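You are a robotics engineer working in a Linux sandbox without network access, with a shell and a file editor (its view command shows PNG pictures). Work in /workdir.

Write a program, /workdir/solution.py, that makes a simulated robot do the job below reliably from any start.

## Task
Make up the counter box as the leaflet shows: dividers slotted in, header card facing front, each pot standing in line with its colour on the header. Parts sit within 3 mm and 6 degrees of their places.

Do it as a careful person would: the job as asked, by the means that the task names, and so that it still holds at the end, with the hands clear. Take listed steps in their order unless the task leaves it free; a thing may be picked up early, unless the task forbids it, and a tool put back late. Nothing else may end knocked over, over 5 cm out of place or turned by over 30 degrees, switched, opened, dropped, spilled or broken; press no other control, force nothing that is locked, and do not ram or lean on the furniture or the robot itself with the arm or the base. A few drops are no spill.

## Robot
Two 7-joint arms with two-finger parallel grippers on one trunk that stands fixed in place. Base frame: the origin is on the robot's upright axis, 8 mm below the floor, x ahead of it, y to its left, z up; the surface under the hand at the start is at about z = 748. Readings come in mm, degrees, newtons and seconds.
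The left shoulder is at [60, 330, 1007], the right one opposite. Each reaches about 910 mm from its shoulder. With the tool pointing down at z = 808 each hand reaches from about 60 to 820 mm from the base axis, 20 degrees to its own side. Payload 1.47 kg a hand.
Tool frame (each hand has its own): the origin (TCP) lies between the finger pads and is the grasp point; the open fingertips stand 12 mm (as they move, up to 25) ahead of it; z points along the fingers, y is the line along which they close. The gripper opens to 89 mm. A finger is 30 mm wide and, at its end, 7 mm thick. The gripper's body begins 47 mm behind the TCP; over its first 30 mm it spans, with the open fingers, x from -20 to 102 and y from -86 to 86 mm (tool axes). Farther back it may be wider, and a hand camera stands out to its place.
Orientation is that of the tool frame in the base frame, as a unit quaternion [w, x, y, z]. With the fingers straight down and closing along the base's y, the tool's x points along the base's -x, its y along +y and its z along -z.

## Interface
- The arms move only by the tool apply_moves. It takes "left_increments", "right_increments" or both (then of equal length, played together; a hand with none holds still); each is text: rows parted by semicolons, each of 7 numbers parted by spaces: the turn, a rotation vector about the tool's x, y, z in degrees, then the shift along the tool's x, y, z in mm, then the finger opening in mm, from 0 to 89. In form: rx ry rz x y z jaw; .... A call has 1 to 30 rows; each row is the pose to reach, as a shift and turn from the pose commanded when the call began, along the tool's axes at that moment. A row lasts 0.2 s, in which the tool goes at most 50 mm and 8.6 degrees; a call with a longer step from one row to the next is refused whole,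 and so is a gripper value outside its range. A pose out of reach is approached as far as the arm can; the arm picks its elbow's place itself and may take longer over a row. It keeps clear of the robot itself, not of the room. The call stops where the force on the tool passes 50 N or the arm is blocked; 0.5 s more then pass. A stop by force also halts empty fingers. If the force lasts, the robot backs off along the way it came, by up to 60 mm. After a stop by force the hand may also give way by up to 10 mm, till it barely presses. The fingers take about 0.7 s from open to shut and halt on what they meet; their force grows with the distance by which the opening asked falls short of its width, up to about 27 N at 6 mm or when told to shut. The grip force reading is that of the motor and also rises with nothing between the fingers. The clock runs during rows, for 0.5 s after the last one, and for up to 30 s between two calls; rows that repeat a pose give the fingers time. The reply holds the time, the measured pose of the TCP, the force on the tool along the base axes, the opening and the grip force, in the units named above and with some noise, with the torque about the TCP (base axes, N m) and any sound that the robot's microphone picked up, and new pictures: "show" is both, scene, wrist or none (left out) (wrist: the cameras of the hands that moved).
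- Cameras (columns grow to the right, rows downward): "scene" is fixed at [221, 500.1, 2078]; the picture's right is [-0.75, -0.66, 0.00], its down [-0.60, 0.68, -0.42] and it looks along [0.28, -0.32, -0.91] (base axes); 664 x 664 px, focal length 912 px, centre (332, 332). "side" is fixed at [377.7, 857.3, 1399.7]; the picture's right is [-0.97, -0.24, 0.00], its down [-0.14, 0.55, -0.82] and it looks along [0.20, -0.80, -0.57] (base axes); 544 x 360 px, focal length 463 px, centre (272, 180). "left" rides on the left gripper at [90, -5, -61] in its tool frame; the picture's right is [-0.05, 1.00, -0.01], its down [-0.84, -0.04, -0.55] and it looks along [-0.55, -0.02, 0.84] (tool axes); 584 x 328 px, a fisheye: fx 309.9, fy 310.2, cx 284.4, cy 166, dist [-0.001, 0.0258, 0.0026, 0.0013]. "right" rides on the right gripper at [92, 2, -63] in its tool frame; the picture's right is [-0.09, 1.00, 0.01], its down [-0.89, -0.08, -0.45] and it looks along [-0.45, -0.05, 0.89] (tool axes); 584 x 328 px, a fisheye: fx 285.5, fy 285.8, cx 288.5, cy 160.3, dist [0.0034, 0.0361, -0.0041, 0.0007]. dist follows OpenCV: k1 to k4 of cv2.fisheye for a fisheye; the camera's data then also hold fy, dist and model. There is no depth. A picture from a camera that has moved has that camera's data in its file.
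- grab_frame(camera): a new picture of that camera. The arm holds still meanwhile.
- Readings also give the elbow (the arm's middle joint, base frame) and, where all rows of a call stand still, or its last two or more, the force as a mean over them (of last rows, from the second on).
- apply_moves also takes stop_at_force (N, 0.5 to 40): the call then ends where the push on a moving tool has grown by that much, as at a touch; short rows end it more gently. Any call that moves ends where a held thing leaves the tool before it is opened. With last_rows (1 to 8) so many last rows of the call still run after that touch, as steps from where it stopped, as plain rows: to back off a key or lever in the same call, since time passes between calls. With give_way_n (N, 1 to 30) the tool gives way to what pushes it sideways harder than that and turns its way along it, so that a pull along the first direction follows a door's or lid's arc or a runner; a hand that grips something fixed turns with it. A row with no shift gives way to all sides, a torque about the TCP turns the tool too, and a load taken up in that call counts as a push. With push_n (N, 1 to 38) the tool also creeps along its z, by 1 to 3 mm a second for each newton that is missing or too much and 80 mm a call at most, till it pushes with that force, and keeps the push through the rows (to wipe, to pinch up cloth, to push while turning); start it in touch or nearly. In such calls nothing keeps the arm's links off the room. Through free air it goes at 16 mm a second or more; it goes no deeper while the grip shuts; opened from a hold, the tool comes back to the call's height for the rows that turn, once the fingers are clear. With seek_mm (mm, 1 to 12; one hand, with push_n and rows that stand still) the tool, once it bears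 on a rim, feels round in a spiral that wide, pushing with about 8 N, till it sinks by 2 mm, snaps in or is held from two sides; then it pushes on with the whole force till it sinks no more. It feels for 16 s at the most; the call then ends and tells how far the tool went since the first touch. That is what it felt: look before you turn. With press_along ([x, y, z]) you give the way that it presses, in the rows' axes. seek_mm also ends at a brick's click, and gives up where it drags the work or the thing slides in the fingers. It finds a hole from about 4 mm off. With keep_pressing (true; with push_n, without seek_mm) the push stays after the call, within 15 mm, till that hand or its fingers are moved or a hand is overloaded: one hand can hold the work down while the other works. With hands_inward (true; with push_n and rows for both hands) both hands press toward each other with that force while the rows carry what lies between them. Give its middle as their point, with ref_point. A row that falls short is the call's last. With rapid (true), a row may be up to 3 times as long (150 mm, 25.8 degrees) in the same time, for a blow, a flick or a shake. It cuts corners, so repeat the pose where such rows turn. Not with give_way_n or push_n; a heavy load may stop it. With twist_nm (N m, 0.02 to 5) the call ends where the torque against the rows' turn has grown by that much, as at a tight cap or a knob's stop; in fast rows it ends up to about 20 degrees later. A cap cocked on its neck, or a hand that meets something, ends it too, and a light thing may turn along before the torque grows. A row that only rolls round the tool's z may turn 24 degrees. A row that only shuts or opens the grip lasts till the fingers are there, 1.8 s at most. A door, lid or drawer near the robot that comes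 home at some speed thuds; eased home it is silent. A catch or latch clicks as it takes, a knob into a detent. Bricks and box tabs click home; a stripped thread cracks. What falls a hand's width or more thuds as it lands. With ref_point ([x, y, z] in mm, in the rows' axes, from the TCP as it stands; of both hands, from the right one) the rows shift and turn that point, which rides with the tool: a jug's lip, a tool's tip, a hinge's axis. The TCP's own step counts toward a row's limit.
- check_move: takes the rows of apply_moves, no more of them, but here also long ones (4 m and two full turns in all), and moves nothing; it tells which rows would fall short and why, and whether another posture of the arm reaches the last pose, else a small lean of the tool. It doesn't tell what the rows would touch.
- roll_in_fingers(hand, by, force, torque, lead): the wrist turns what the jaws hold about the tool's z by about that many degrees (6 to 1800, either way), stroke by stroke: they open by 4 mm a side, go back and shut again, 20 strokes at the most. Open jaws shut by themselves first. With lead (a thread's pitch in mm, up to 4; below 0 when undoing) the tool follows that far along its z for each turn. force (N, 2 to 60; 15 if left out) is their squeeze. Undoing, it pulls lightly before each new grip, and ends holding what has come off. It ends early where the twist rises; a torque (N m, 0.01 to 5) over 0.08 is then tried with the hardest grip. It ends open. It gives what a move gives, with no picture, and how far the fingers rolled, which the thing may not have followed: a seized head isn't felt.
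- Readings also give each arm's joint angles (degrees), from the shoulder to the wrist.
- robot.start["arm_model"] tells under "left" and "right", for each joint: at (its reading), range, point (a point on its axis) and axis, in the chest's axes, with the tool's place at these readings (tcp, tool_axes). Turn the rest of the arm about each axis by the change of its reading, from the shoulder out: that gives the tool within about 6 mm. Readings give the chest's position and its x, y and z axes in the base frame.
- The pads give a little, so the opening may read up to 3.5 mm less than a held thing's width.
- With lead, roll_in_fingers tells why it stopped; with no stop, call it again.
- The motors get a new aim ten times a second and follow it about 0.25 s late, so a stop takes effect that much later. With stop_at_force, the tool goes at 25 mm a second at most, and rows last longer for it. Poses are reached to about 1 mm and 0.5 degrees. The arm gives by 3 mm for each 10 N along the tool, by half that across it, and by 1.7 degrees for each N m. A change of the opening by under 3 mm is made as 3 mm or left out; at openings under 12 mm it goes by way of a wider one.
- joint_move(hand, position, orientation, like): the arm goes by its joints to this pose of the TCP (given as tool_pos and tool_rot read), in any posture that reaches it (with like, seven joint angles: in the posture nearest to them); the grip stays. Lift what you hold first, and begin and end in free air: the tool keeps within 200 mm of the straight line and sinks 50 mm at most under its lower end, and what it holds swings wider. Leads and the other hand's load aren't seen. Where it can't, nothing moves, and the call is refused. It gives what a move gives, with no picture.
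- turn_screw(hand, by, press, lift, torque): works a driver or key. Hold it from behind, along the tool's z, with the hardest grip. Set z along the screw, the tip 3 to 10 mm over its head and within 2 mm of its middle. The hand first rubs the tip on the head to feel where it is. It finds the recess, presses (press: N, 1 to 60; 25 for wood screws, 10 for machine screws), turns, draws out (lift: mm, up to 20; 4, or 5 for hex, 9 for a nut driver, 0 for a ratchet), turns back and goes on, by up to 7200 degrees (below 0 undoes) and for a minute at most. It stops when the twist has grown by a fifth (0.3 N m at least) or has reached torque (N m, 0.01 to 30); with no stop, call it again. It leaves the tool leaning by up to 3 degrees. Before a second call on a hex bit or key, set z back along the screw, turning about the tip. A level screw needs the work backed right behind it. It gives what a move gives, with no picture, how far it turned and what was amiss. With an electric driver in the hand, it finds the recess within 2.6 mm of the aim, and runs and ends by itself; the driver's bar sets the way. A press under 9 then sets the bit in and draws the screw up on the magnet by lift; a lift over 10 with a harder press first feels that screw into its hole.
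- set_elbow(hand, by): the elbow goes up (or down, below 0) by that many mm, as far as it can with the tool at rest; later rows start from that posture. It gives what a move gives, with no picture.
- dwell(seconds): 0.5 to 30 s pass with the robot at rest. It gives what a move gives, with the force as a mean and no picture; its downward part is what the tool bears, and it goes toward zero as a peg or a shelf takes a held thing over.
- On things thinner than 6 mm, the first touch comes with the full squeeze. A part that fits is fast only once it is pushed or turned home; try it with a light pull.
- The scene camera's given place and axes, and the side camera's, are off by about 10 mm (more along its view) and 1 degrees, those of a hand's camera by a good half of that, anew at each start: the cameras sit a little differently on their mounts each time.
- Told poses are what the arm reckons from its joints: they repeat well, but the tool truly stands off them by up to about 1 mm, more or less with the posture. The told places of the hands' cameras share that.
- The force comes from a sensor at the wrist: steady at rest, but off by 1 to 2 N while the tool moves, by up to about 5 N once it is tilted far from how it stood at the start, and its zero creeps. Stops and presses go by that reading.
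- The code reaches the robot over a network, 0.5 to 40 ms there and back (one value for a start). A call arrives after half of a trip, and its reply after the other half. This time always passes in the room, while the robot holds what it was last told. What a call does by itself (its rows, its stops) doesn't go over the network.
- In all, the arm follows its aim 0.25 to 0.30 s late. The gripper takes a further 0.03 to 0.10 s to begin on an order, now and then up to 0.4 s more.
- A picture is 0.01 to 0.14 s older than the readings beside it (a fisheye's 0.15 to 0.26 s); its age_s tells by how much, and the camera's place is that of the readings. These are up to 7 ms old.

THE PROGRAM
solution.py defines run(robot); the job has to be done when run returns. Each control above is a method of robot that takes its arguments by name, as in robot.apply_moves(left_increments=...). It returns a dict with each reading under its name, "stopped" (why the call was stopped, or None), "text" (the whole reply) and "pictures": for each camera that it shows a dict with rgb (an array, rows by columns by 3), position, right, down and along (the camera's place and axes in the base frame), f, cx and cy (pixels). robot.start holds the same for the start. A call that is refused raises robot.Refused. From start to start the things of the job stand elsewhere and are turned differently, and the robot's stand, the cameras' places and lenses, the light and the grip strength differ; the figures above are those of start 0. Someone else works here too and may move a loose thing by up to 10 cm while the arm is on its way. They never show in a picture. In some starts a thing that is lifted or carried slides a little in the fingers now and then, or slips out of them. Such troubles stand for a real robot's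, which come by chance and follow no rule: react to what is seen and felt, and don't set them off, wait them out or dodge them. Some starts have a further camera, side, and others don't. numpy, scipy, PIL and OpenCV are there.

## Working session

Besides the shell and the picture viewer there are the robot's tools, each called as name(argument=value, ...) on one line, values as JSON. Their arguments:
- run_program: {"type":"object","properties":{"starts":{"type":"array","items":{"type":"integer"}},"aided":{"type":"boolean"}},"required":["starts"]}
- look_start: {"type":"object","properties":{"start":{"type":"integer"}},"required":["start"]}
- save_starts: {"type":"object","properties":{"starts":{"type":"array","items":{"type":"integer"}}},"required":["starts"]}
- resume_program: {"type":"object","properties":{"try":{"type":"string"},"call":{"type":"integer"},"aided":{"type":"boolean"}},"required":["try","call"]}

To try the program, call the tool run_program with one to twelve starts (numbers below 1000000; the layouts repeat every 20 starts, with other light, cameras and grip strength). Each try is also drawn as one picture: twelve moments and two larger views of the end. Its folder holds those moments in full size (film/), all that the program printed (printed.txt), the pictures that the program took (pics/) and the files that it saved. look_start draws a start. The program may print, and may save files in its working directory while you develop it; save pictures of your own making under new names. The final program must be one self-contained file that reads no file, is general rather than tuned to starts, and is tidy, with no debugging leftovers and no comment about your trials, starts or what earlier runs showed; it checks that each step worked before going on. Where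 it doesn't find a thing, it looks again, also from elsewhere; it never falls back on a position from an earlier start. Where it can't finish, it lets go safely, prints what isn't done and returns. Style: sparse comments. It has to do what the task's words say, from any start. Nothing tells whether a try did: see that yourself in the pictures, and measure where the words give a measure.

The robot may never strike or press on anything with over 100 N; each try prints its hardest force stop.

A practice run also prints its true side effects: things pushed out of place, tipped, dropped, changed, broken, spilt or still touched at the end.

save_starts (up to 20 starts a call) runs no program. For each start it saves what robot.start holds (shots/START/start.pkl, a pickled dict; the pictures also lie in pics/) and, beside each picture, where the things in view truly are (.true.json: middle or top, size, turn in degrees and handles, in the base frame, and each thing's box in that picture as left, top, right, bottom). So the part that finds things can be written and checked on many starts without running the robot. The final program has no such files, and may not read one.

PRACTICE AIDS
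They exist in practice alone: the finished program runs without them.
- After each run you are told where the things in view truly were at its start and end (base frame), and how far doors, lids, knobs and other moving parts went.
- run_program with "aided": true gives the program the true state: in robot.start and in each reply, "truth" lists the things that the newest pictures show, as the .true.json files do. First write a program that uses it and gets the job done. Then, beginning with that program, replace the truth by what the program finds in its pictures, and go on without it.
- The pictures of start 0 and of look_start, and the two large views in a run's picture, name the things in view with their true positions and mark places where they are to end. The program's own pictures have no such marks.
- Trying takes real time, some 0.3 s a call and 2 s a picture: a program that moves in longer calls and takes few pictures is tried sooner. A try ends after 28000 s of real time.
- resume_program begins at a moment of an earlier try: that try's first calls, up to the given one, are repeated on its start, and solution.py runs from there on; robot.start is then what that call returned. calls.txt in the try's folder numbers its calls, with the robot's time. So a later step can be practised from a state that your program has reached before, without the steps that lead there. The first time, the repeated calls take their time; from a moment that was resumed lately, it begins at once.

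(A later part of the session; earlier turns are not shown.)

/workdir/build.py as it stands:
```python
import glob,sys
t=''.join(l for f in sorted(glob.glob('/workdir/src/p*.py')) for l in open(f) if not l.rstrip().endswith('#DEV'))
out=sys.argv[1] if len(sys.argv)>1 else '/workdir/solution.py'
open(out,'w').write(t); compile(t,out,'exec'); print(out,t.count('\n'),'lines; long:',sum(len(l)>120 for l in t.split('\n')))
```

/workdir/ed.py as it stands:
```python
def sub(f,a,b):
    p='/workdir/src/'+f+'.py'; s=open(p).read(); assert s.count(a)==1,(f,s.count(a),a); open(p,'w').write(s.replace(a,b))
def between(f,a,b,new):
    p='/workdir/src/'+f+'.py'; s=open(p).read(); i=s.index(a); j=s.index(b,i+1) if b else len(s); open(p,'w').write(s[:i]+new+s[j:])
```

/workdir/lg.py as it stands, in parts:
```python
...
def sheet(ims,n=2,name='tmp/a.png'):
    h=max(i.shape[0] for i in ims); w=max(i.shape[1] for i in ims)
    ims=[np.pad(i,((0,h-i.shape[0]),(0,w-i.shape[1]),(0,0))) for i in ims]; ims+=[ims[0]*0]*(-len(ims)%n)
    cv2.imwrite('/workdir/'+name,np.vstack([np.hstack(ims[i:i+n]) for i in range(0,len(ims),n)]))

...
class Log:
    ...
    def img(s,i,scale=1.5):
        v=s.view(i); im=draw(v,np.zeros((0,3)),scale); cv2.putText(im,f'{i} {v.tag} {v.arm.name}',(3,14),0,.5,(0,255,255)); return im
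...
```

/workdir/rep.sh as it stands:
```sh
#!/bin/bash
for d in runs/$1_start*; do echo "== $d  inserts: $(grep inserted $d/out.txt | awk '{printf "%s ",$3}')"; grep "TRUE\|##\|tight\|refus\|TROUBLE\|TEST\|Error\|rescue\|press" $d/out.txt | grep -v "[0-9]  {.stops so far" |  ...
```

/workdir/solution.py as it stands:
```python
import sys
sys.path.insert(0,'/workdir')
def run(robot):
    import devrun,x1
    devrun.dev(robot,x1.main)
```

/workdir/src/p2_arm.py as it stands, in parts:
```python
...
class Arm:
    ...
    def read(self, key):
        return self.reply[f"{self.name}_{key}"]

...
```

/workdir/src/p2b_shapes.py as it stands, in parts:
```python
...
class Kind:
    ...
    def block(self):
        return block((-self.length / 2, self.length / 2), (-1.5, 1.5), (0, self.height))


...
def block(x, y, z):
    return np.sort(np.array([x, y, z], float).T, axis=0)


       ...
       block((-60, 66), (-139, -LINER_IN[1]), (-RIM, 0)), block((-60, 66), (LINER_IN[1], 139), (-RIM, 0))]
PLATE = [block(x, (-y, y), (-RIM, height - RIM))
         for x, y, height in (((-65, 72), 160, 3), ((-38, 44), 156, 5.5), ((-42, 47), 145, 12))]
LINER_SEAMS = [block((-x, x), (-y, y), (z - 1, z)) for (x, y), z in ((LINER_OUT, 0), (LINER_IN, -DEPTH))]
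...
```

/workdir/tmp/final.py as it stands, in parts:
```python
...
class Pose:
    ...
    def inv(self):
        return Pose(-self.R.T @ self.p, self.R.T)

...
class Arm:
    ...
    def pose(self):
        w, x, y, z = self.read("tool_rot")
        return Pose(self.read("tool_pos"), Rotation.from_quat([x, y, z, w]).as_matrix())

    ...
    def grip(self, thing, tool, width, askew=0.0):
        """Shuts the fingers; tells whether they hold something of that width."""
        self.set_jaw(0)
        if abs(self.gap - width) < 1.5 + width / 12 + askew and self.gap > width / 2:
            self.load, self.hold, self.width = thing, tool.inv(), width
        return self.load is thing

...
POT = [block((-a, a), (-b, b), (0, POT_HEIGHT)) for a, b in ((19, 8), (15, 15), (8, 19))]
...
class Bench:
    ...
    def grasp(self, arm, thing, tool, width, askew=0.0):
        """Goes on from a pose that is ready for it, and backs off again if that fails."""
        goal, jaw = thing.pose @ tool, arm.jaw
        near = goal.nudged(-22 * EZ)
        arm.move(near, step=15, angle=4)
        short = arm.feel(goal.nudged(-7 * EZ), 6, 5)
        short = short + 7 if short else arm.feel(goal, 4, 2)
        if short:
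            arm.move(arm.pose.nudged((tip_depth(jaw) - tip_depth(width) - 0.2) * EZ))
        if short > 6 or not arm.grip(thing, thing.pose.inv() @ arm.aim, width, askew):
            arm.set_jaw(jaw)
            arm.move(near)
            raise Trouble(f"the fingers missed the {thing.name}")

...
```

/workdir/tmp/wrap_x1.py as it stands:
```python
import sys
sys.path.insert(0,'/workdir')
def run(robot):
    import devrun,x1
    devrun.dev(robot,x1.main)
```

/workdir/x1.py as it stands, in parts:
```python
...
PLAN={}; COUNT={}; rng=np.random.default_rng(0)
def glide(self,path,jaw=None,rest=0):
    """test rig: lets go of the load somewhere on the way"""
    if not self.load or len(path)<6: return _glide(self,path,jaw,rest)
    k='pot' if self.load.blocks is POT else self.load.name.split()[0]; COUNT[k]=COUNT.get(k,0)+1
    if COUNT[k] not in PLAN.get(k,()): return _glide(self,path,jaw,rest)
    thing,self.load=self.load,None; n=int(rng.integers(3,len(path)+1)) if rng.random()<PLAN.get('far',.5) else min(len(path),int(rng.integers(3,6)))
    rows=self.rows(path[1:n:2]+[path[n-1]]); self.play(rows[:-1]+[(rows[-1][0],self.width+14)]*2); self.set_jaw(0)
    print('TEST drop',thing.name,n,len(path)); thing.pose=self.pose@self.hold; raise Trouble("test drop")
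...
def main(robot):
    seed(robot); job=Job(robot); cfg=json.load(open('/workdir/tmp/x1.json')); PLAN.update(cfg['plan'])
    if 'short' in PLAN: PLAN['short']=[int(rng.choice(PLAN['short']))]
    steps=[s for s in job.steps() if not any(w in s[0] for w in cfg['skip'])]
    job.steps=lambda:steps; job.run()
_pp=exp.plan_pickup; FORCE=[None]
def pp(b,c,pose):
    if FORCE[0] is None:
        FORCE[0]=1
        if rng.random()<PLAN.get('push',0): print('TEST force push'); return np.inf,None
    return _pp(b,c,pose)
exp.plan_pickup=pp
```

```bash
cd /workdir && sed -n '/rescue plan right tips/,/pressed/p' runs/025_start142/out.txt | grep -v "  pic" | cut -c1-190 | head -40; echo '{"plan":{"short":[1,2,3],"far":0.15,"push":0},"skip":["pots","header","divider 4"]}' > tmp/x1.json; python - <<'EOF'
s=open('/workdir/x1.py').read()
s=s.replace("    if 'short' in PLAN: PLAN['short']=[int(rng.choice(PLAN['short']))]\n","")
s=s.replace("COUNT[k]=COUNT.get(k,0)+1\n    if COUNT[k] not in PLAN.get(k,()):","fresh=id(self.load) not in COUNT; COUNT[id(self.load)]=self.load; COUNT[k]=COUNT.get(k,0)+fresh\n    if not fresh or COUNT[k] not in PLAN.get(k,()):")
open('/workdir/x1.py','w').write(s)
EOF
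sed -n 1,14p x1.py
```

```text
   rescue plan right tips [-30.   9.  19.] z [-0.01  0.01 -1.  ] (0, 50, 38.0)
      hover [-0.09  0.53 -0.75]
   grasp short 6.6 r t 325.2 F [0.1, 0.2, 1.2] gap 49.7 slack 59 [8, 50, 2, 72, -1, 58, 5] stopped in row 4 (right hand): the force on the tool changed by as muc
   missed r t 326.0 F [0.2, 0.2, 0.6] gap 49.7 slack 59 [8, 49, 2, 72, -1, 58, 5] 
TROUBLE the fingers missed the short divider
      rack header card 0.9 0.55
      rack short divider 0.82 0.53
      card short divider [ 743. -210.  769.] 90 0.18
      ways [273.4 217.2 217.1 273.5]
   rescue: card at [ 743. -210.  769.] 5 90
   rescue plan right tips [-30.   9.  19.] z [ 0.01  0.01 -1.  ] (0, 50, 38.0)
      hover [-0.04  0.24  1.14]
   grasp short 4.6 r t 437.8 F [-0.3, 0.4, 1.1] gap 49.7 slack 62 [8, 49, 1, 73, -1, 56, 5] stopped in row 4 (right hand): the force on the tool changed by as muc
   gripped r t 439.7 F [0.0, 0.3, 0.7] gap 38.0 slack 62 [8, 49, 1, 73, -1, 56, 5] 
   lifted r t 442.1 F [0.2, 0.4, 0.2] gap 38.0 slack 59 [8, 45, 1, 72, -1, 61, 5] 
   show plan right z [-0.44  0.75 -0.5 ] yaw 30 card up [-0.25  0.43  0.87] 20
   showing r t 445.0 F [0.3, 0.9, 0.5] gap 38.0 slack 193 [-12, 20, 29, 110, 49, 76, -36] 
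   TRUE hold short divider [0.2 2.3 0.3] tilt 31
   TRUE hold short divider [0.2 2.3 0.3] tilt 31
   TRUE hold short divider [0.2 2.3 0.3] tilt 31
      measure 2.5 0.21 [-0.26  1.15 -0.07] [-0.91 -0.17  0.7 ]
      ways [110.6  89.7  89.7 110.5]
   taken over l t 472.1 F [0.7, 2.2, 0.1] gap 2.8 slack 239 [-3, 3, 28, 122, 41, 45, -155] 
      lock left (127, array([ 0.14, -0.18, -0.32]), array([ 0.02, -0.05, -0.08]))
      lock right (97, array([0.95, 0.22, 0.21]), array([ 0.06, -0.22, -0.3 ]))
      measure 1 0.19 [-0.49  0.   -0.67] [-0.   -0.08  0.  ]
   inserted 0 -0.2 l t 503.8 F [-0.5, 2.3, 5.5] gap 2.8 slack 123 [37, 38, -4, 94, -10, 34, 41] 
      lock right (108, array([ 0.75, -0.14,  0.1 ]), array([-0.02, -0.2 , -0.21]))
      seated 0.45 [ 0.   -0.    0.38] 0.7
   plan short divider right 1.2 off -23.0 lean 15.0 tip 0 0 [102, 105, 105, 104]
      rack short divider 1.0 0.55
   plan short divider right 1.2 off -23.0 lean 15.0 tip 0 0 [102, 105, 105, 104]
      hover 0.49 [-0.12 -0.25  0.  ] 0.1
   drawn r t 526.0 F [0.2, 0.3, 0.6] gap 2.8 slack 104 [0, 39, 1, 88, 0, 36, -3] 
      lock right (97, array([ 0.12, -0.53, -0.31]), array([-0.02, -0.02, -0.02]))
      lock left (108, array([0.05, 0.32, 0.36]), array([ 0.12,  0.24, -0.12]))
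      measure 1 0.21 [ 0.27 -0.   -0.71] [ 0.   -0.18 -0.  ]
   inserted 0 0.7 r t 541.2 F [-1.8, -1.2, 8.2] gap 2.8 slack 168 [27, 31, -1, 107, -12, 28, 37] 
      lock left (110, array([0.47, 0.57, 0.4 ]), array([ 0.12,  0.22, -0.09]))
      seated 0.35 [0.01 0.   2.5 ] 0.4
from devrun import *
import os,json
_glide=Arm.glide
PLAN={}; COUNT={}; rng=np.random.default_rng(0)
def glide(self,path,jaw=None,rest=0):
    """test rig: lets go of the load somewhere on the way"""
    if not self.load or len(path)<6: return _glide(self,path,jaw,rest)
    k='pot' if self.load.blocks is POT else self.load.name.split()[0]; fresh=id(self.load) not in COUNT; COUNT[id(self.load)]=self.load; COUNT[k]=COUNT.get(k,0)+fresh
    if not fresh or COUNT[k] not in PLAN.get(k,()): return _glide(self,path,jaw,rest)
    thing,self.load=self.load,None; n=int(rng.integers(3,len(path)+1)) if rng.random()<PLAN.get('far',.5) else min(len(path),int(rng.integers(3,6)))
    rows=self.rows(path[1:n:2]+[path[n-1]]); self.play(rows[:-1]+[(rows[-1][0],self.width+14)]*2); self.set_jaw(0)
    print('TEST drop',thing.name,n,len(path)); thing.pose=self.pose@self.hold; raise Trouble("test drop")
Arm.glide=glide
def seed(robot):
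```

```bash
cd /workdir && python - <<'EOF'
from ed import *
sub('p6_bench','''        if short > 6 or not arm.grip(thing, thing.pose.inv() @ arm.aim, width, askew):
''','''        allowed = 6 if thing.blocks is POT else 8.5
        if short > allowed or not arm.grip(thing, thing.pose.inv() @ arm.aim, width, askew):
''')
EOF
python build.py tmp/final.py; cp tmp/wrap_x1.py solution.py
```

```text
tmp/final.py 2460 lines; long: 0
```

run_program(starts=[140,148,150,151,152,153,154,155], aided=true)

```text
start 140: the program ran to its end; ended at 275 s after 183 calls; force stops 0; side effects: none; picture: runs/026_start140/film.png
truly, at the start (base frame, mm): long divider middle [744.0, 78.0, 773.0], turned 95.0 degrees; short divider middle [727.0, -123.0, 773.0], turned -180.0 degrees; short divider middle [727.0, -159.0, 773.0], turned -180.0 degrees; short divider middle [727.0, -195.0, 773.0], turned -180.0 degrees; short divider middle [727.0, -231.0, 773.0], turned 180.0 degrees; header card middle [815.0, 258.0, 817.0], turned -106.0 degrees; red bolt pot middle [672.0, 351.0, 777.0], turned -114.0 degrees; red bolt pot middle [629.0, -124.0, 777.0], turned -72.0 degrees; gold bolt pot middle [464.0, -139.0, 777.0], turned -39.0 degrees; gold bolt pot middle [503.0, 254.0, 777.0], turned 1.0 degrees; green bolt pot middle [587.0, 354.0, 777.0], turned 60.0 degrees; green bolt pot middle [679.0, 426.0, 777.0], turned 136.0 degrees; blue bolt pot middle [623.0, -215.0, 777.0], turned 116.0 degrees; blue bolt pot middle [651.0, 275.0, 777.0], turned 168.0 degrees; purple bolt pot middle [731.0, 248.0, 777.0], turned -164.0 degrees; purple bolt pot middle [550.0, -220.0, 777.0], turned -108.0 degrees
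truly, at the end (base frame, mm): long divider middle [612.0, 85.0, 774.0], turned 86.0 degrees; short divider middle [720.0, -107.0, 787.0], turned 179.0 degrees; short divider middle [727.0, -159.0, 773.0], turned -180.0 degrees; short divider middle [727.0, -195.0, 773.0], turned -180.0 degrees; short divider middle [727.0, -231.0, 773.0], turned 180.0 degrees; header card middle [815.0, 258.0, 817.0], turned -106.0 degrees; red bolt pot middle [672.0, 351.0, 777.0], turned -114.0 degrees; red bolt pot middle [629.0, -124.0, 777.0], turned -72.0 degrees; gold bolt pot middle [464.0, -139.0, 777.0], turned -39.0 degrees; gold bolt pot middle [503.0, 254.0, 777.0], turned 1.0 degrees; green bolt pot middle [587.0, 354.0, 777.0], turned 60.0 degrees; green bolt pot middle [679.0, 426.0, 777.0], turned 136.0 degrees; blue bolt pot middle [623.0, -215.0, 777.0], turned 116.0 degrees; blue bolt pot middle [651.0, 275.0, 777.0], turned 168.0 degrees; purple bolt pot middle [731.0, 248.0, 777.0], turned -164.0 degrees; purple bolt pot middle [550.0, -220.0, 777.0], turned -108.0 degrees
END TypeError('pp() takes 3 positional arguments but 4 were given') BAD long 281.8 short 21.5 head 429.0/2deg pot 600.7 pots 10

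start 148: the program ran to its end; ended at 298 s after 209 calls; force stops 0; side effects: none; picture: runs/026_start148/film.png
truly, at the start (base frame, mm): long divider middle [762.0, -84.0, 771.0], turned 84.0 degrees; short divider middle [742.0, -258.0, 771.0], turned 171.0 degrees; short divider middle [736.0, -294.0, 771.0], turned -8.0 degrees; short divider middle [731.0, -329.0, 771.0], turned 171.0 degrees; short divider middle [726.0, -365.0, 771.0], turned 171.0 degrees; header card middle [823.0, 199.0, 815.0], turned -99.0 degrees; red bolt pot middle [671.0, 258.0, 775.0], turned -95.0 degrees; red bolt pot middle [635.0, -235.0, 775.0], turned -55.0 degrees; gold bolt pot middle [484.0, -118.0, 775.0], turned -38.0 degrees; gold bolt pot middle [470.0, 182.0, 775.0], turned -12.0 degrees; green bolt pot middle [565.0, 200.0, 775.0], turned 83.0 degrees; green bolt pot middle [742.0, 240.0, 775.0], turned 96.0 degrees; blue bolt pot middle [606.0, -322.0, 775.0], turned 143.0 degrees; blue bolt pot middle [670.0, 177.0, 775.0], turned 169.0 degrees; purple bolt pot middle [747.0, 118.0, 775.0], turned -158.0 degrees; purple bolt pot middle [482.0, -295.0, 775.0], turned -95.0 degrees
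truly, at the end (base frame, mm): long divider middle [616.0, -28.0, 772.0], turned 85.0 degrees; short divider middle [727.0, -203.0, 750.0], turned 172.0 degrees; short divider middle [736.0, -294.0, 771.0], turned -8.0 degrees; short divider middle [731.0, -329.0, 771.0], turned 171.0 degrees; short divider middle [726.0, -365.0, 771.0], turned 171.0 degrees; header card middle [823.0, 199.0, 815.0], turned -99.0 degrees; red bolt pot middle [671.0, 258.0, 775.0], turned -95.0 degrees; red bolt pot middle [635.0, -235.0, 775.0], turned -55.0 degrees; gold bolt pot middle [484.0, -118.0, 775.0], turned -38.0 degrees; gold bolt pot middle [470.0, 182.0, 775.0], turned -12.0 degrees; green bolt pot middle [565.0, 200.0, 775.0], turned 83.0 degrees; green bolt pot middle [742.0, 240.0, 775.0], turned 96.0 degrees; blue bolt pot middle [606.0, -322.0, 775.0], turned 143.0 degrees; blue bolt pot middle [670.0, 177.0, 775.0], turned 169.0 degrees; purple bolt pot middle [747.0, 118.0, 775.0], turned -158.0 degrees; purple bolt pot middle [482.0, -295.0, 775.0], turned -95.0 degrees
END TypeError('pp() takes 3 positional arguments but 4 were given') BAD long 292.9 short 26.3/90deg head 498.8/2deg pot 538.4 pots 10

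start 150: the program ran to its end; ended at 279 s after 189 calls; force stops 0; side effects: none; picture: runs/026_start150/film.png
truly, at the start (base frame, mm): long divider middle [739.0, -147.0, 773.0], turned 78.0 degrees; short divider middle [703.0, -343.0, 773.0], turned -178.0 degrees; short divider middle [704.0, -379.0, 773.0], turned -178.0 degrees; short divider middle [705.0, -415.0, 773.0], turned -178.0 degrees; short divider middle [706.0, -451.0, 773.0], turned -178.0 degrees; header card middle [838.0, 69.0, 816.0], turned -90.0 degrees; red bolt pot middle [684.0, 167.0, 777.0], turned -99.0 degrees; red bolt pot middle [612.0, -341.0, 777.0], turned -80.0 degrees; gold bolt pot middle [460.0, -322.0, 777.0], turned -74.0 degrees; gold bolt pot middle [527.0, 116.0, 777.0], turned -9.0 degrees; green bolt pot middle [510.0, 36.0, 777.0], turned -77.0 degrees; green bolt pot middle [752.0, 127.0, 777.0], turned 96.0 degrees; blue bolt pot middle [609.0, -411.0, 777.0], turned 110.0 degrees; blue bolt pot middle [623.0, 90.0, 777.0], turned 136.0 degrees; purple bolt pot middle [760.0, 58.0, 777.0], turned 175.0 degrees; purple bolt pot middle [535.0, -394.0, 777.0], turned -145.0 degrees
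truly, at the end (base frame, mm): long divider middle [615.0, -139.0, 774.0], turned 81.0 degrees; short divider middle [688.0, -290.0, 768.0], turned -177.0 degrees; short divider middle [704.0, -379.0, 773.0], turned -178.0 degrees; short divider middle [706.0, -415.0, 773.0], turned -178.0 degrees; short divider middle [707.0, -451.0, 773.0], turned -178.0 degrees; header card middle [838.0, 69.0, 816.0], turned -90.0 degrees; red bolt pot middle [684.0, 167.0, 777.0], turned -99.0 degrees; red bolt pot middle [539.0, -334.0, 777.0], turned -83.0 degrees; gold bolt pot middle [460.0, -322.0, 777.0], turned -74.0 degrees; gold bolt pot middle [527.0, 116.0, 777.0], turned -9.0 degrees; green bolt pot middle [510.0, 36.0, 777.0], turned -77.0 degrees; green bolt pot middle [752.0, 127.0, 777.0], turned 96.0 degrees; blue bolt pot middle [609.0, -411.0, 777.0], turned 110.0 degrees; blue bolt pot middle [623.0, 90.0, 777.0], turned 136.0 degrees; purple bolt pot middle [760.0, 58.0, 777.0], turned 175.0 degrees; purple bolt pot middle [535.0, -394.0, 777.0], turned -145.0 degrees
END TypeError('pp() takes 3 positional arguments but 4 were given') BAD long 259.5 short 22.3/17deg head 452.6/2deg pot 544.5 pots 10

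start 151: the program ran to its end; ended at 274 s after 185 calls; force stops 0; side effects: none; picture: runs/026_start151/film.png
truly, at the start (base frame, mm): long divider middle [772.0, 7.0, 762.0], turned 70.0 degrees; short divider middle [727.0, -222.0, 762.0], turned -169.0 degrees; short divider middle [734.0, -257.0, 762.0], turned -169.0 degrees; short divider middle [741.0, -293.0, 762.0], turned -169.0 degrees; short divider middle [748.0, -328.0, 762.0], turned -169.0 degrees; header card middle [880.0, 147.0, 805.0], turned -84.0 degrees; red bolt pot middle [686.0, 257.0, 766.0], turned -90.0 degrees; red bolt pot middle [638.0, -212.0, 766.0], turned -63.0 degrees; gold bolt pot middle [448.0, -195.0, 766.0], turned -43.0 degrees; gold bolt pot middle [484.0, 203.0, 766.0], turned 17.0 degrees; green bolt pot middle [605.0, 211.0, 766.0], turned 111.0 degrees; green bolt pot middle [740.0, 266.0, 766.0], turned 94.0 degrees; blue bolt pot middle [620.0, -310.0, 766.0], turned 141.0 degrees; blue bolt pot middle [656.0, 200.0, 766.0], turned 169.0 degrees; purple bolt pot middle [746.0, 209.0, 766.0], turned -163.0 degrees; purple bolt pot middle [546.0, -315.0, 766.0], turned -107.0 degrees
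truly, at the end (base frame, mm): long divider middle [632.0, -19.0, 763.0], turned 85.0 degrees; short divider middle [732.0, -221.0, 762.0], turned -169.0 degrees; short divider middle [734.0, -257.0, 762.0], turned -169.0 degrees; short divider middle [741.0, -293.0, 762.0], turned -169.0 degrees; short divider middle [748.0, -328.0, 762.0], turned -169.0 degrees; header card middle [880.0, 147.0, 805.0], turned -84.0 degrees; red bolt pot middle [686.0, 257.0, 766.0], turned -90.0 degrees; red bolt pot middle [638.0, -212.0, 766.0], turned -63.0 degrees; gold bolt pot middle [448.0, -195.0, 766.0], turned -43.0 degrees; gold bolt pot middle [484.0, 203.0, 766.0], turned 17.0 degrees; green bolt pot middle [605.0, 211.0, 766.0], turned 111.0 degrees; green bolt pot middle [740.0, 266.0, 766.0], turned 94.0 degrees; blue bolt pot middle [620.0, -310.0, 766.0], turned 141.0 degrees; blue bolt pot middle [656.0, 200.0, 766.0], turned 169.0 degrees; purple bolt pot middle [746.0, 209.0, 766.0], turned -163.0 degrees; purple bolt pot middle [546.0, -315.0, 766.0], turned -107.0 degrees
END TypeError('pp() takes 3 positional arguments but 4 were given') BAD long 277.1 short 25.5 head 420.7/2deg pot 585.6 pots 10

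start 152: the program ran to its end; ended at 258 s after 181 calls; force stops 0; side effects: none; picture: runs/026_start152/film.png
truly, at the start (base frame, mm): long divider middle [712.0, -23.0, 771.0], turned 82.0 degrees; short divider middle [735.0, -200.0, 771.0], turned -172.0 degrees; short divider middle [740.0, -235.0, 771.0], turned -172.0 degrees; short divider middle [745.0, -271.0, 771.0], turned -172.0 degrees; short divider middle [750.0, -307.0, 771.0], turned -172.0 degrees; header card middle [775.0, 196.0, 814.0], turned -67.0 degrees; red bolt pot middle [599.0, 262.0, 775.0], turned -90.0 degrees; red bolt pot middle [621.0, -209.0, 775.0], turned -42.0 degrees; gold bolt pot middle [476.0, -154.0, 775.0], turned -26.0 degrees; gold bolt pot middle [430.0, 163.0, 775.0], turned 25.0 degrees; green bolt pot middle [443.0, 66.0, 775.0], turned 93.0 degrees; green bolt pot middle [674.0, 280.0, 775.0], turned 122.0 degrees; blue bolt pot middle [627.0, -295.0, 775.0], turned 132.0 degrees; blue bolt pot middle [613.0, 202.0, 775.0], turned -176.0 degrees; purple bolt pot middle [675.0, 217.0, 775.0], turned -153.0 degrees; purple bolt pot middle [486.0, -248.0, 775.0], turned -136.0 degrees
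truly, at the end (base frame, mm): long divider middle [594.0, -13.0, 772.0], turned 92.0 degrees; short divider middle [706.0, -154.0, 749.0], turned -157.0 degrees; short divider middle [740.0, -235.0, 771.0], turned -172.0 degrees; short divider middle [745.0, -271.0, 771.0], turned -172.0 degrees; short divider middle [750.0, -307.0, 771.0], turned -172.0 degrees; header card middle [775.0, 196.0, 814.0], turned -67.0 degrees; red bolt pot middle [599.0, 262.0, 775.0], turned -90.0 degrees; red bolt pot middle [621.0, -209.0, 775.0], turned -42.0 degrees; gold bolt pot middle [476.0, -154.0, 775.0], turned -26.0 degrees; gold bolt pot middle [430.0, 163.0, 775.0], turned 25.0 degrees; green bolt pot middle [443.0, 66.0, 775.0], turned 93.0 degrees; green bolt pot middle [674.0, 280.0, 775.0], turned 122.0 degrees; blue bolt pot middle [627.0, -295.0, 775.0], turned 132.0 degrees; blue bolt pot middle [613.0, 202.0, 775.0], turned -176.0 degrees; purple bolt pot middle [675.0, 217.0, 775.0], turned -153.0 degrees; purple bolt pot middle [486.0, -248.0, 775.0], turned -136.0 degrees
END TypeError('pp() takes 3 positional arguments but 4 were given') BAD long 268.8 short 25.9/89deg head 422.1/2deg pot 565.5 pots 10

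start 153: the program ran to its end; ended at 289 s after 189 calls; force stops 0; side effects: none; picture: runs/026_start153/film.png
truly, at the start (base frame, mm): long divider middle [754.0, -152.0, 765.0], turned 93.0 degrees; short divider middle [727.0, -391.0, 765.0], turned 173.0 degrees; short divider middle [723.0, -426.0, 765.0], turned 173.0 degrees; short divider middle [718.0, -462.0, 765.0], turned 173.0 degrees; short divider middle [714.0, -498.0, 765.0], turned 173.0 degrees; header card middle [887.0, 28.0, 809.0], turned -100.0 degrees; red bolt pot middle [678.0, 170.0, 769.0], turned -176.0 degrees; red bolt pot middle [618.0, -349.0, 769.0], turned -61.0 degrees; gold bolt pot middle [472.0, -301.0, 769.0], turned -37.0 degrees; gold bolt pot middle [497.0, 42.0, 769.0], turned 50.0 degrees; green bolt pot middle [592.0, 107.0, 769.0], turned 77.0 degrees; green bolt pot middle [810.0, 129.0, 769.0], turned 127.0 degrees; blue bolt pot middle [611.0, -436.0, 769.0], turned 168.0 degrees; blue bolt pot middle [662.0, 108.0, 769.0], turned -174.0 degrees; purple bolt pot middle [745.0, 64.0, 769.0], turned -176.0 degrees; purple bolt pot middle [547.0, -414.0, 769.0], turned -152.0 degrees
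truly, at the end (base frame, mm): long divider middle [624.0, -131.0, 766.0], turned 82.0 degrees; short divider middle [727.0, -391.0, 765.0], turned 173.0 degrees; short divider middle [723.0, -427.0, 765.0], turned 173.0 degrees; short divider middle [718.0, -462.0, 765.0], turned 173.0 degrees; short divider middle [714.0, -498.0, 765.0], turned 173.0 degrees; header card middle [887.0, 28.0, 809.0], turned -100.0 degrees; red bolt pot middle [678.0, 170.0, 769.0], turned -176.0 degrees; red bolt pot middle [618.0, -349.0, 769.0], turned -61.0 degrees; gold bolt pot middle [472.0, -301.0, 769.0], turned -37.0 degrees; gold bolt pot middle [497.0, 42.0, 769.0], turned 50.0 degrees; green bolt pot middle [592.0, 107.0, 769.0], turned 77.0 degrees; green bolt pot middle [810.0, 129.0, 769.0], turned 127.0 degrees; blue bolt pot middle [611.0, -436.0, 769.0], turned 168.0 degrees; blue bolt pot middle [662.0, 108.0, 769.0], turned -174.0 degrees; purple bolt pot middle [745.0, 64.0, 769.0], turned -176.0 degrees; purple bolt pot middle [547.0, -414.0, 769.0], turned -152.0 degrees
END TypeError('pp() takes 3 positional arguments but 4 were given') BAD long 328.0 short 25.6 head 491.6/2deg pot 613.8 pots 10

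start 154: the program ran to its end; ended at 642 s after 376 calls; force stops 0; side effects: none; picture: runs/026_start154/film.png
truly, at the start (base frame, mm): long divider middle [776.0, -254.0, 770.0], turned 91.0 degrees; short divider middle [729.0, -451.0, 770.0], turned 158.0 degrees; short divider middle [715.0, -484.0, 770.0], turned 158.0 degrees; short divider middle [702.0, -518.0, 770.0], turned 158.0 degrees; short divider middle [688.0, -551.0, 770.0], turned 158.0 degrees; header card middle [871.0, -54.0, 814.0], turned -100.0 degrees; red bolt pot middle [711.0, 99.0, 774.0], turned -71.0 degrees; red bolt pot middle [609.0, -401.0, 774.0], turned -60.0 degrees; gold bolt pot middle [477.0, -348.0, 774.0], turned -36.0 degrees; gold bolt pot middle [646.0, 61.0, 774.0], turned 15.0 degrees; green bolt pot middle [557.0, -17.0, 774.0], turned -26.0 degrees; green bolt pot middle [781.0, 42.0, 774.0], turned 118.0 degrees; blue bolt pot middle [611.0, -492.0, 774.0], turned 117.0 degrees; blue bolt pot middle [682.0, 18.0, 774.0], turned 52.0 degrees; purple bolt pot middle [751.0, -23.0, 774.0], turned 130.0 degrees; purple bolt pot middle [470.0, -484.0, 774.0], turned -174.0 degrees
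truly, at the end (base frame, mm): long divider middle [627.0, -206.0, 771.0], turned 78.0 degrees; short divider middle [725.0, -467.0, 769.0], turned 158.0 degrees; short divider middle [715.0, -485.0, 770.0], turned 158.0 degrees; short divider middle [702.0, -518.0, 770.0], turned 158.0 degrees; short divider middle [688.0, -551.0, 770.0], turned 158.0 degrees; header card middle [871.0, -54.0, 814.0], turned -100.0 degrees; red bolt pot middle [711.0, 99.0, 774.0], turned -71.0 degrees; red bolt pot middle [609.0, -401.0, 774.0], turned -60.0 degrees; gold bolt pot middle [477.0, -348.0, 774.0], turned -36.0 degrees; gold bolt pot middle [646.0, 61.0, 774.0], turned 15.0 degrees; green bolt pot middle [557.0, -17.0, 774.0], turned -26.0 degrees; green bolt pot middle [781.0, 42.0, 774.0], turned 118.0 degrees; blue bolt pot middle [611.0, -492.0, 774.0], turned 117.0 degrees; blue bolt pot middle [682.0, 18.0, 774.0], turned 52.0 degrees; purple bolt pot middle [751.0, -23.0, 774.0], turned 130.0 degrees; purple bolt pot middle [470.0, -484.0, 774.0], turned -174.0 degrees
END TypeError('pp() takes 3 positional arguments but 4 were given') BAD long 309.9 short 23.2/80deg head 487.4/2deg pot 579.5 pots 10

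start 155: the program ran to its end; ended at 285 s after 189 calls; force stops 0; side effects: none; picture: runs/026_start155/film.png
truly, at the start (base frame, mm): long divider middle [739.0, -31.0, 769.0], turned 85.0 degrees; short divider middle [746.0, -227.0, 769.0], turned 177.0 degrees; short divider middle [744.0, -262.0, 769.0], turned 177.0 degrees; short divider middle [742.0, -298.0, 769.0], turned 177.0 degrees; short divider middle [740.0, -334.0, 769.0], turned 177.0 degrees; header card middle [845.0, 159.0, 812.0], turned -95.0 degrees; red bolt pot middle [662.0, 254.0, 773.0], turned -110.0 degrees; red bolt pot middle [631.0, -222.0, 773.0], turned 113.0 degrees; gold bolt pot middle [473.0, -211.0, 773.0], turned -15.0 degrees; gold bolt pot middle [585.0, 260.0, 773.0], turned 12.0 degrees; green bolt pot middle [514.0, 115.0, 773.0], turned 55.0 degrees; green bolt pot middle [759.0, 299.0, 773.0], turned 89.0 degrees; blue bolt pot middle [625.0, -312.0, 773.0], turned -54.0 degrees; blue bolt pot middle [558.0, 211.0, 773.0], turned 174.0 degrees; purple bolt pot middle [738.0, 171.0, 773.0], turned -168.0 degrees; purple bolt pot middle [554.0, -245.0, 773.0], turned -145.0 degrees
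truly, at the end (base frame, mm): long divider middle [625.0, -23.0, 770.0], turned 87.0 degrees; short divider middle [723.0, -180.0, 765.0], turned 179.0 degrees; short divider middle [744.0, -263.0, 769.0], turned 177.0 degrees; short divider middle [742.0, -298.0, 769.0], turned 177.0 degrees; short divider middle [740.0, -334.0, 769.0], turned 177.0 degrees; header card middle [845.0, 159.0, 812.0], turned -95.0 degrees; red bolt pot middle [662.0, 254.0, 773.0], turned -110.0 degrees; red bolt pot middle [631.0, -222.0, 773.0], turned 113.0 degrees; gold bolt pot middle [473.0, -211.0, 773.0], turned -15.0 degrees; gold bolt pot middle [585.0, 260.0, 773.0], turned 12.0 degrees; green bolt pot middle [514.0, 115.0, 773.0], turned 55.0 degrees; green bolt pot middle [759.0, 299.0, 773.0], turned 89.0 degrees; blue bolt pot middle [625.0, -312.0, 773.0], turned -54.0 degrees; blue bolt pot middle [558.0, 211.0, 773.0], turned 174.0 degrees; purple bolt pot middle [738.0, 171.0, 773.0], turned -168.0 degrees; purple bolt pot middle [554.0, -245.0, 773.0], turned -145.0 degrees
END TypeError('pp() takes 3 positional arguments but 4 were given') BAD long 270.2 short 22.6/2deg head 424.6/2deg pot 565.2 pots 10
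```

```bash
cd /workdir && sed -i 's/def pp(b,c,pose):/def pp(b,c,pose,*a):/; s/return _pp(b,c,pose)/return _pp(b,c,pose,*a)/' x1.py && ./rep.sh 026 150 | grep -v "Error" | cut -c1-170; grep -v "  pic" runs/026_start154/out.txt | sed -n '/TEST/,$p' | cut -c1-140 | head -60
```

```text
== runs/026_start140  inserts: 0.0 
TEST drop short divider 3 18
TROUBLE test drop
TRUE new short divider [ 720. -107.  787.] yaw 179.0 tilt 0 [768.0, 806.0] in box [ 123. -183.  -10.]
rescue: card at [ 719. -107.  787.] 0 1
== runs/026_start148  inserts: 11.7 9.0 -0.4 
TRUE hold long divider [-0.2 -0.7  0.2] tilt 3
pressed -0.2 r t 154.4 F [-3.2, -1.4, 7.8] gap 0.0 slack 119 [12, 36, 14, 93, -11, 51, -53] 
pressed -0.2 r t 160.9 F [-2.4, -1.4, 7.3] gap 0.0 slack 61 [22, 48, 15, 72, -12, 60, -45] 
TEST drop short divider 5 19
TROUBLE test drop
TRUE new short divider [ 727. -203.  750.] yaw 172.0 tilt 90 [746.0, 753.0] in box [ 127. -163.  -44.]
rescue: card at [ 727. -203.  750.] 173 92
== runs/026_start150  inserts: 0.1 
pressed -0.5 r t 132.7 F [-0.1, 0.0, 1.1] gap 0.0 slack 158 [4, 28, 10, 105, -7, 47, -60] row 5 (right hand): the force on the tool chan
pressed -0.9 r t 139.4 F [-3.1, -0.8, 9.1] gap 0.0 slack 109 [13, 37, 12, 90, -9, 53, -51] 
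TEST drop short divider 5 18
TROUBLE test drop
TRUE new short divider [ 688. -290.  768.] yaw -177.0 tilt 17 [748.0, 789.0] in box [  98. -137.  -28.]
TRUE new red [ 539. -334.  777.] yaw -83.0 tilt 0 [748.0, 806.0] in box [ -42. -205.  -19.]
rescue: card at [ 688. -291.  768.] 3 17
== runs/026_start151  inserts: -0.4 
pressed -1.4 r t 129.4 F [-2.3, -2.2, 7.7] gap 0.0 slack 101 [14, 40, 13, 87, -11, 53, -53] 
pressed -1.2 r t 136.1 F [-2.5, -1.6, 6.8] gap 0.0 slack 42 [24, 54, 13, 64, -12, 63, -46] 
TEST drop short divider 3 18
TROUBLE test drop
TRUE new short divider [ 732. -221.  762.] yaw -169.0 tilt 0 [743.0, 781.0] in box [ 119. -193.  -24.]
rescue: card at [614.  27. 755.] 85 97
== runs/026_start152  inserts: 0.1 
TEST drop short divider 4 18
TROUBLE test drop
TRUE new short divider [ 706. -154.  749.] yaw -157.0 tilt 89 [746.0, 753.0] in box [ 108. -144.  -47.]
rescue: card at [ 705. -154.  750.] 22 88
== runs/026_start153  inserts: 0.6 
pressed -0.9 r t 135.4 F [-3.3, -0.2, 8.1] gap 0.0 slack 148 [7, 31, 8, 102, -6, 47, -63] 
pressed -1.0 r t 142.1 F [-3.4, -1.6, 7.7] gap 0.0 slack 100 [15, 40, 10, 87, -8, 53, -53] 
TEST drop short divider 3 20
TROUBLE test drop
rescue: card at [ 727. -392.  766.] 173 179
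== runs/026_start154  inserts: -0.5 
TRUE hold long divider [-1.2  0.  -4.1] tilt 0
pressed -1.1 r t 131.2 F [-3.1, 0.7, 7.9] gap 0.0 slack 162 [0, 28, 8, 105, -5, 46, -67] 
pressed -0.8 r t 137.8 F [-2.5, -0.2, 7.7] gap 0.0 slack 119 [8, 35, 10, 93, -7, 51, -56] 
TEST drop short divider 3 19
TROUBLE test drop
TRUE new short divider [ 725. -467.  769.] yaw 158.0 tilt 80 [765.0, 774.0] in box [ 148. -238.  -25.]
TRUE new short divider [ 715. -485.  770.] yaw 158.0 tilt 4 [751.0, 789.0] in box [ 142. -258.  -24.]
TROUBLE the short divider was not found again
rescue: card at [ 626. -158.  763.] 80 52
== runs/026_start155  inserts: 0.6 
pressed -0.7 r t 132.6 F [-2.8, -1.5, 7.1] gap 0.0 slack 108 [14, 38, 12, 89, -9, 52, -56] 
pressed -0.6 r t 139.3 F [-0.9, -1.8, 6.4] gap 0.0 slack 52 [24, 50, 12, 69, -11, 61, -48] 
TEST drop short divider 4 18
TROUBLE test drop
TRUE new short divider [ 723. -180.  765.] yaw 179.0 tilt 2 [744.0, 786.0] in box [ 109. -151.  -27.]
rescue: card at [ 723. -180.  764.] 179 3
TEST drop short divider 3 19
TROUBLE test drop
   TRUE new short divider [ 725. -467.  769.] yaw 158.0 tilt 80 [765.0, 774.0] in box [ 148. -238.  -25.]
   TRUE new short divider [ 715. -485.  770.] yaw 158.0 tilt 4 [751.0, 789.0] in box [ 142. -258.  -24.]
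      rack header card 0.96 0.59
      rack short divider 0.97 0.51
      match green 4 [(3878, 0.72), (3279, 0.73)] [781.  42. 775.] 0
      match green 4 [(3686, 0.68), (3240, 0.71)] [557. -18. 775.] 0
      match green 4 [(3664, 0.7), (366, 0.47)] [556. -18. 775.] 0
      match green 4 [(3664, 0.7), (3153, 0.74)] [557. -18. 775.] 0
      match green 4 [(1365, 0.25), (-149, -0.11)] [557. -23. 775.] 0
      match green 3 [(-2721, -0.94), (-364, -0.29)] [552. -73. 880.] 157
      card short divider [ 725. -468.  768.] 55 0.02
      card short divider [ 725. -466.  771.] 101 0.02
      card short divider [ 658. -191.  764.] 70 0.06
      card short divider [ 625. -167.  773.] 54 0.06
      card short divider [ 725. -467.  771.] 77 0.02
      card short divider [ 807. -537.  828.] 160 -0.08
      card short divider [ 725. -467.  771.] 102 0.02
      card short divider [ 933. -540.  783.] 73 0.0
TROUBLE the short divider was not found again
      rack header card 0.97 0.6
      rack short divider 0.97 0.51
      match green 4 [(3903, 0.72), (3296, 0.74)] [781.  42. 775.] 0
      match green 4 [(3648, 0.67), (3225, 0.72)] [557. -18. 775.] 0
      match green 4 [(3632, 0.69), (758, 0.31)] [556. -19. 775.] 0
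      match green 4 [(3639, 0.69), (2887, 0.66)] [556. -19. 775.] 0
      match green 4 [(1492, 0.28), (-129, -0.08)] [556. -23. 775.] 0
      match green 4 [(3315, 0.75), (-12, -0.08)] [781.  43. 775.] 0
      match green 3 [(-2721, -0.94), (-328, -0.27)] [547. -71. 874.] 177
      card short divider [ 725. -467.  770.] 71 -0.02
      card short divider [ 750. -519.  840.] 27 -0.02
      card short divider [ 653. -216.  762.] 75 0.06
      card short divider [738. -19. 871.] 17 0.04
      card short divider [ 805. -536.  829.] 154 -0.08
      card short divider [ 777. -544.  818.] 29 -0.01
      card short divider [ 725. -467.  771.] 103 0.01
      card short divider [ 799. -526.  851.] 134 0.0
TROUBLE the short divider was not found again
      rack header card 0.97 0.59
      rack short divider 0.97 0.5
      match green 4 [(3945, 0.73), (3400, 0.75)] [781.  41. 775.] 0
      match green 4 [(3596, 0.66), (3173, 0.7)] [557. -18. 775.] 0
      match green 4 [(3574, 0.68), (385, 0.48)] [557. -18. 775.] 0
      match green 4 [(3579, 0.68), (2982, 0.68)] [557. -18. 775.] 0
      match green 4 [(1005, 0.19), (50, 0.01)] [557. -24. 775.] 0
      match green 3 [(-2722, -0.94), (-344, -0.27)] [555. -67. 875.] 156
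      card short divider [ 726. -467.  769.] 71 -0.02
      card short divider [ 725. -467.  771.] 103 0.02
      card short divider [ 774. -540.  819.] 154 -0.0
      card short divider [ 625. -292.  812.] 145 0.06
      card short divider [ 725. -466.  776.] 36 -0.01
      card short divider [ 726. -466.  771.] 102 -0.01
      card short divider [ 800. -526.  850.] 132 -0.0
      card short divider [ 626. -158.  763.] 52 0.04
      ways [-212.3 -225.9 -225.9 -212.2]
   rescue: card at [ 626. -158.  763.] 80 52
Traceback (most recent call last):
  File "/workdir/devrun.py", line 60, in dev
    try: main(Spy(robot)); end='END ok'
```

```bash
cd /workdir && python - <<'EOF'
from ed import *
sub('p2b_shapes','''PLATE = [block(x, (-y, y), (-RIM, height - RIM))
         for x, y, height in''','''PLATE = [block(x, (s * 139, s * y), (-RIM, height - RIM)) for s in (-1, 1)
         for x, y, height in''')
EOF
cat t38.py; grep -A12 "pic 40" runs/026_start151/out.txt | cut -c1-120;  python - <<'EOF'
from lg import *
A=Log('026_start151'); B=Log('026_start154')
sheet([A.img(i,1) for i in range(35,41)]+[B.img(i,1) for i in range(35,41)],3)
EOF
```

```text
"""card searches of the logged rescues, against the truth"""
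from lg import *
import re,io,contextlib
for d in sorted(glob.glob(f'runs/{sys.argv[1]}/log.pkl')):
    run=d.split('/')[1]; L=Log(run); tags=''.join({'overview':'o','views_round':'v'}.get(p['tag'],'.') for p in L.L[:-1])
    for m in list(re.finditer('(?<=o)(v{12}|v{6})(?=vvvo|[^ov]|$)',tags))[:2]:
      for n in range(6,m.end()-m.start()+1,6):
        ids=list(range(m.start(),m.start()+n)); b=L.bench(ids[0])[0]; V=[L.view(i) for i in ids]
        T=[t for v in V for t in v.truth if t['name'] in KINDS and t['tilt']>4]
        if not T or np.ptp([t['centre'] for t in T],axis=0).max()>3: continue
        T=T[0]; k=KINDS[T['name']]; card=max([t for t in b.things if t.kind is k],key=lambda t:t.pose.p[2]); s=io.StringIO(); t0=time.time()
        with contextlib.redirect_stdout(s): P=CardMatch(V,k,b.obstacles(card)).search(card.pose,b.table(),.035)
        print(run,n,k.name,P and ((P(k.middle)-T['centre']).round(),round(P.tilt)),T['tilt'],[l.split()[-1] for l in s.getvalue().splitlines() if 'card' in l],'%.0f s'%(time.time()-t0))
   pic 40 views_round r call 181 t 261.0 [-49, 40, 44, 105, 44, 41, -114]
      card short divider [ 731. -223.  762.] 175 0.11
      card short divider [614.  27. 755.] 83 0.12
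      card short divider [ 731. -220.  761.] 175 0.07
      card short divider [630. -69. 797.] 52 0.03
      ways [111.1 112.1 112.1 111.1]
   rescue: card at [614.  27. 755.] 85 97
Traceback (most recent call last):
  File "/workdir/devrun.py", line 60, in dev
    try: main(Spy(robot)); end='END ok'
         ~~~~^^^^^^^^^^^^
  File "/workdir/x1.py", line 20, in main
    job.steps=lambda:steps; job.run()
```

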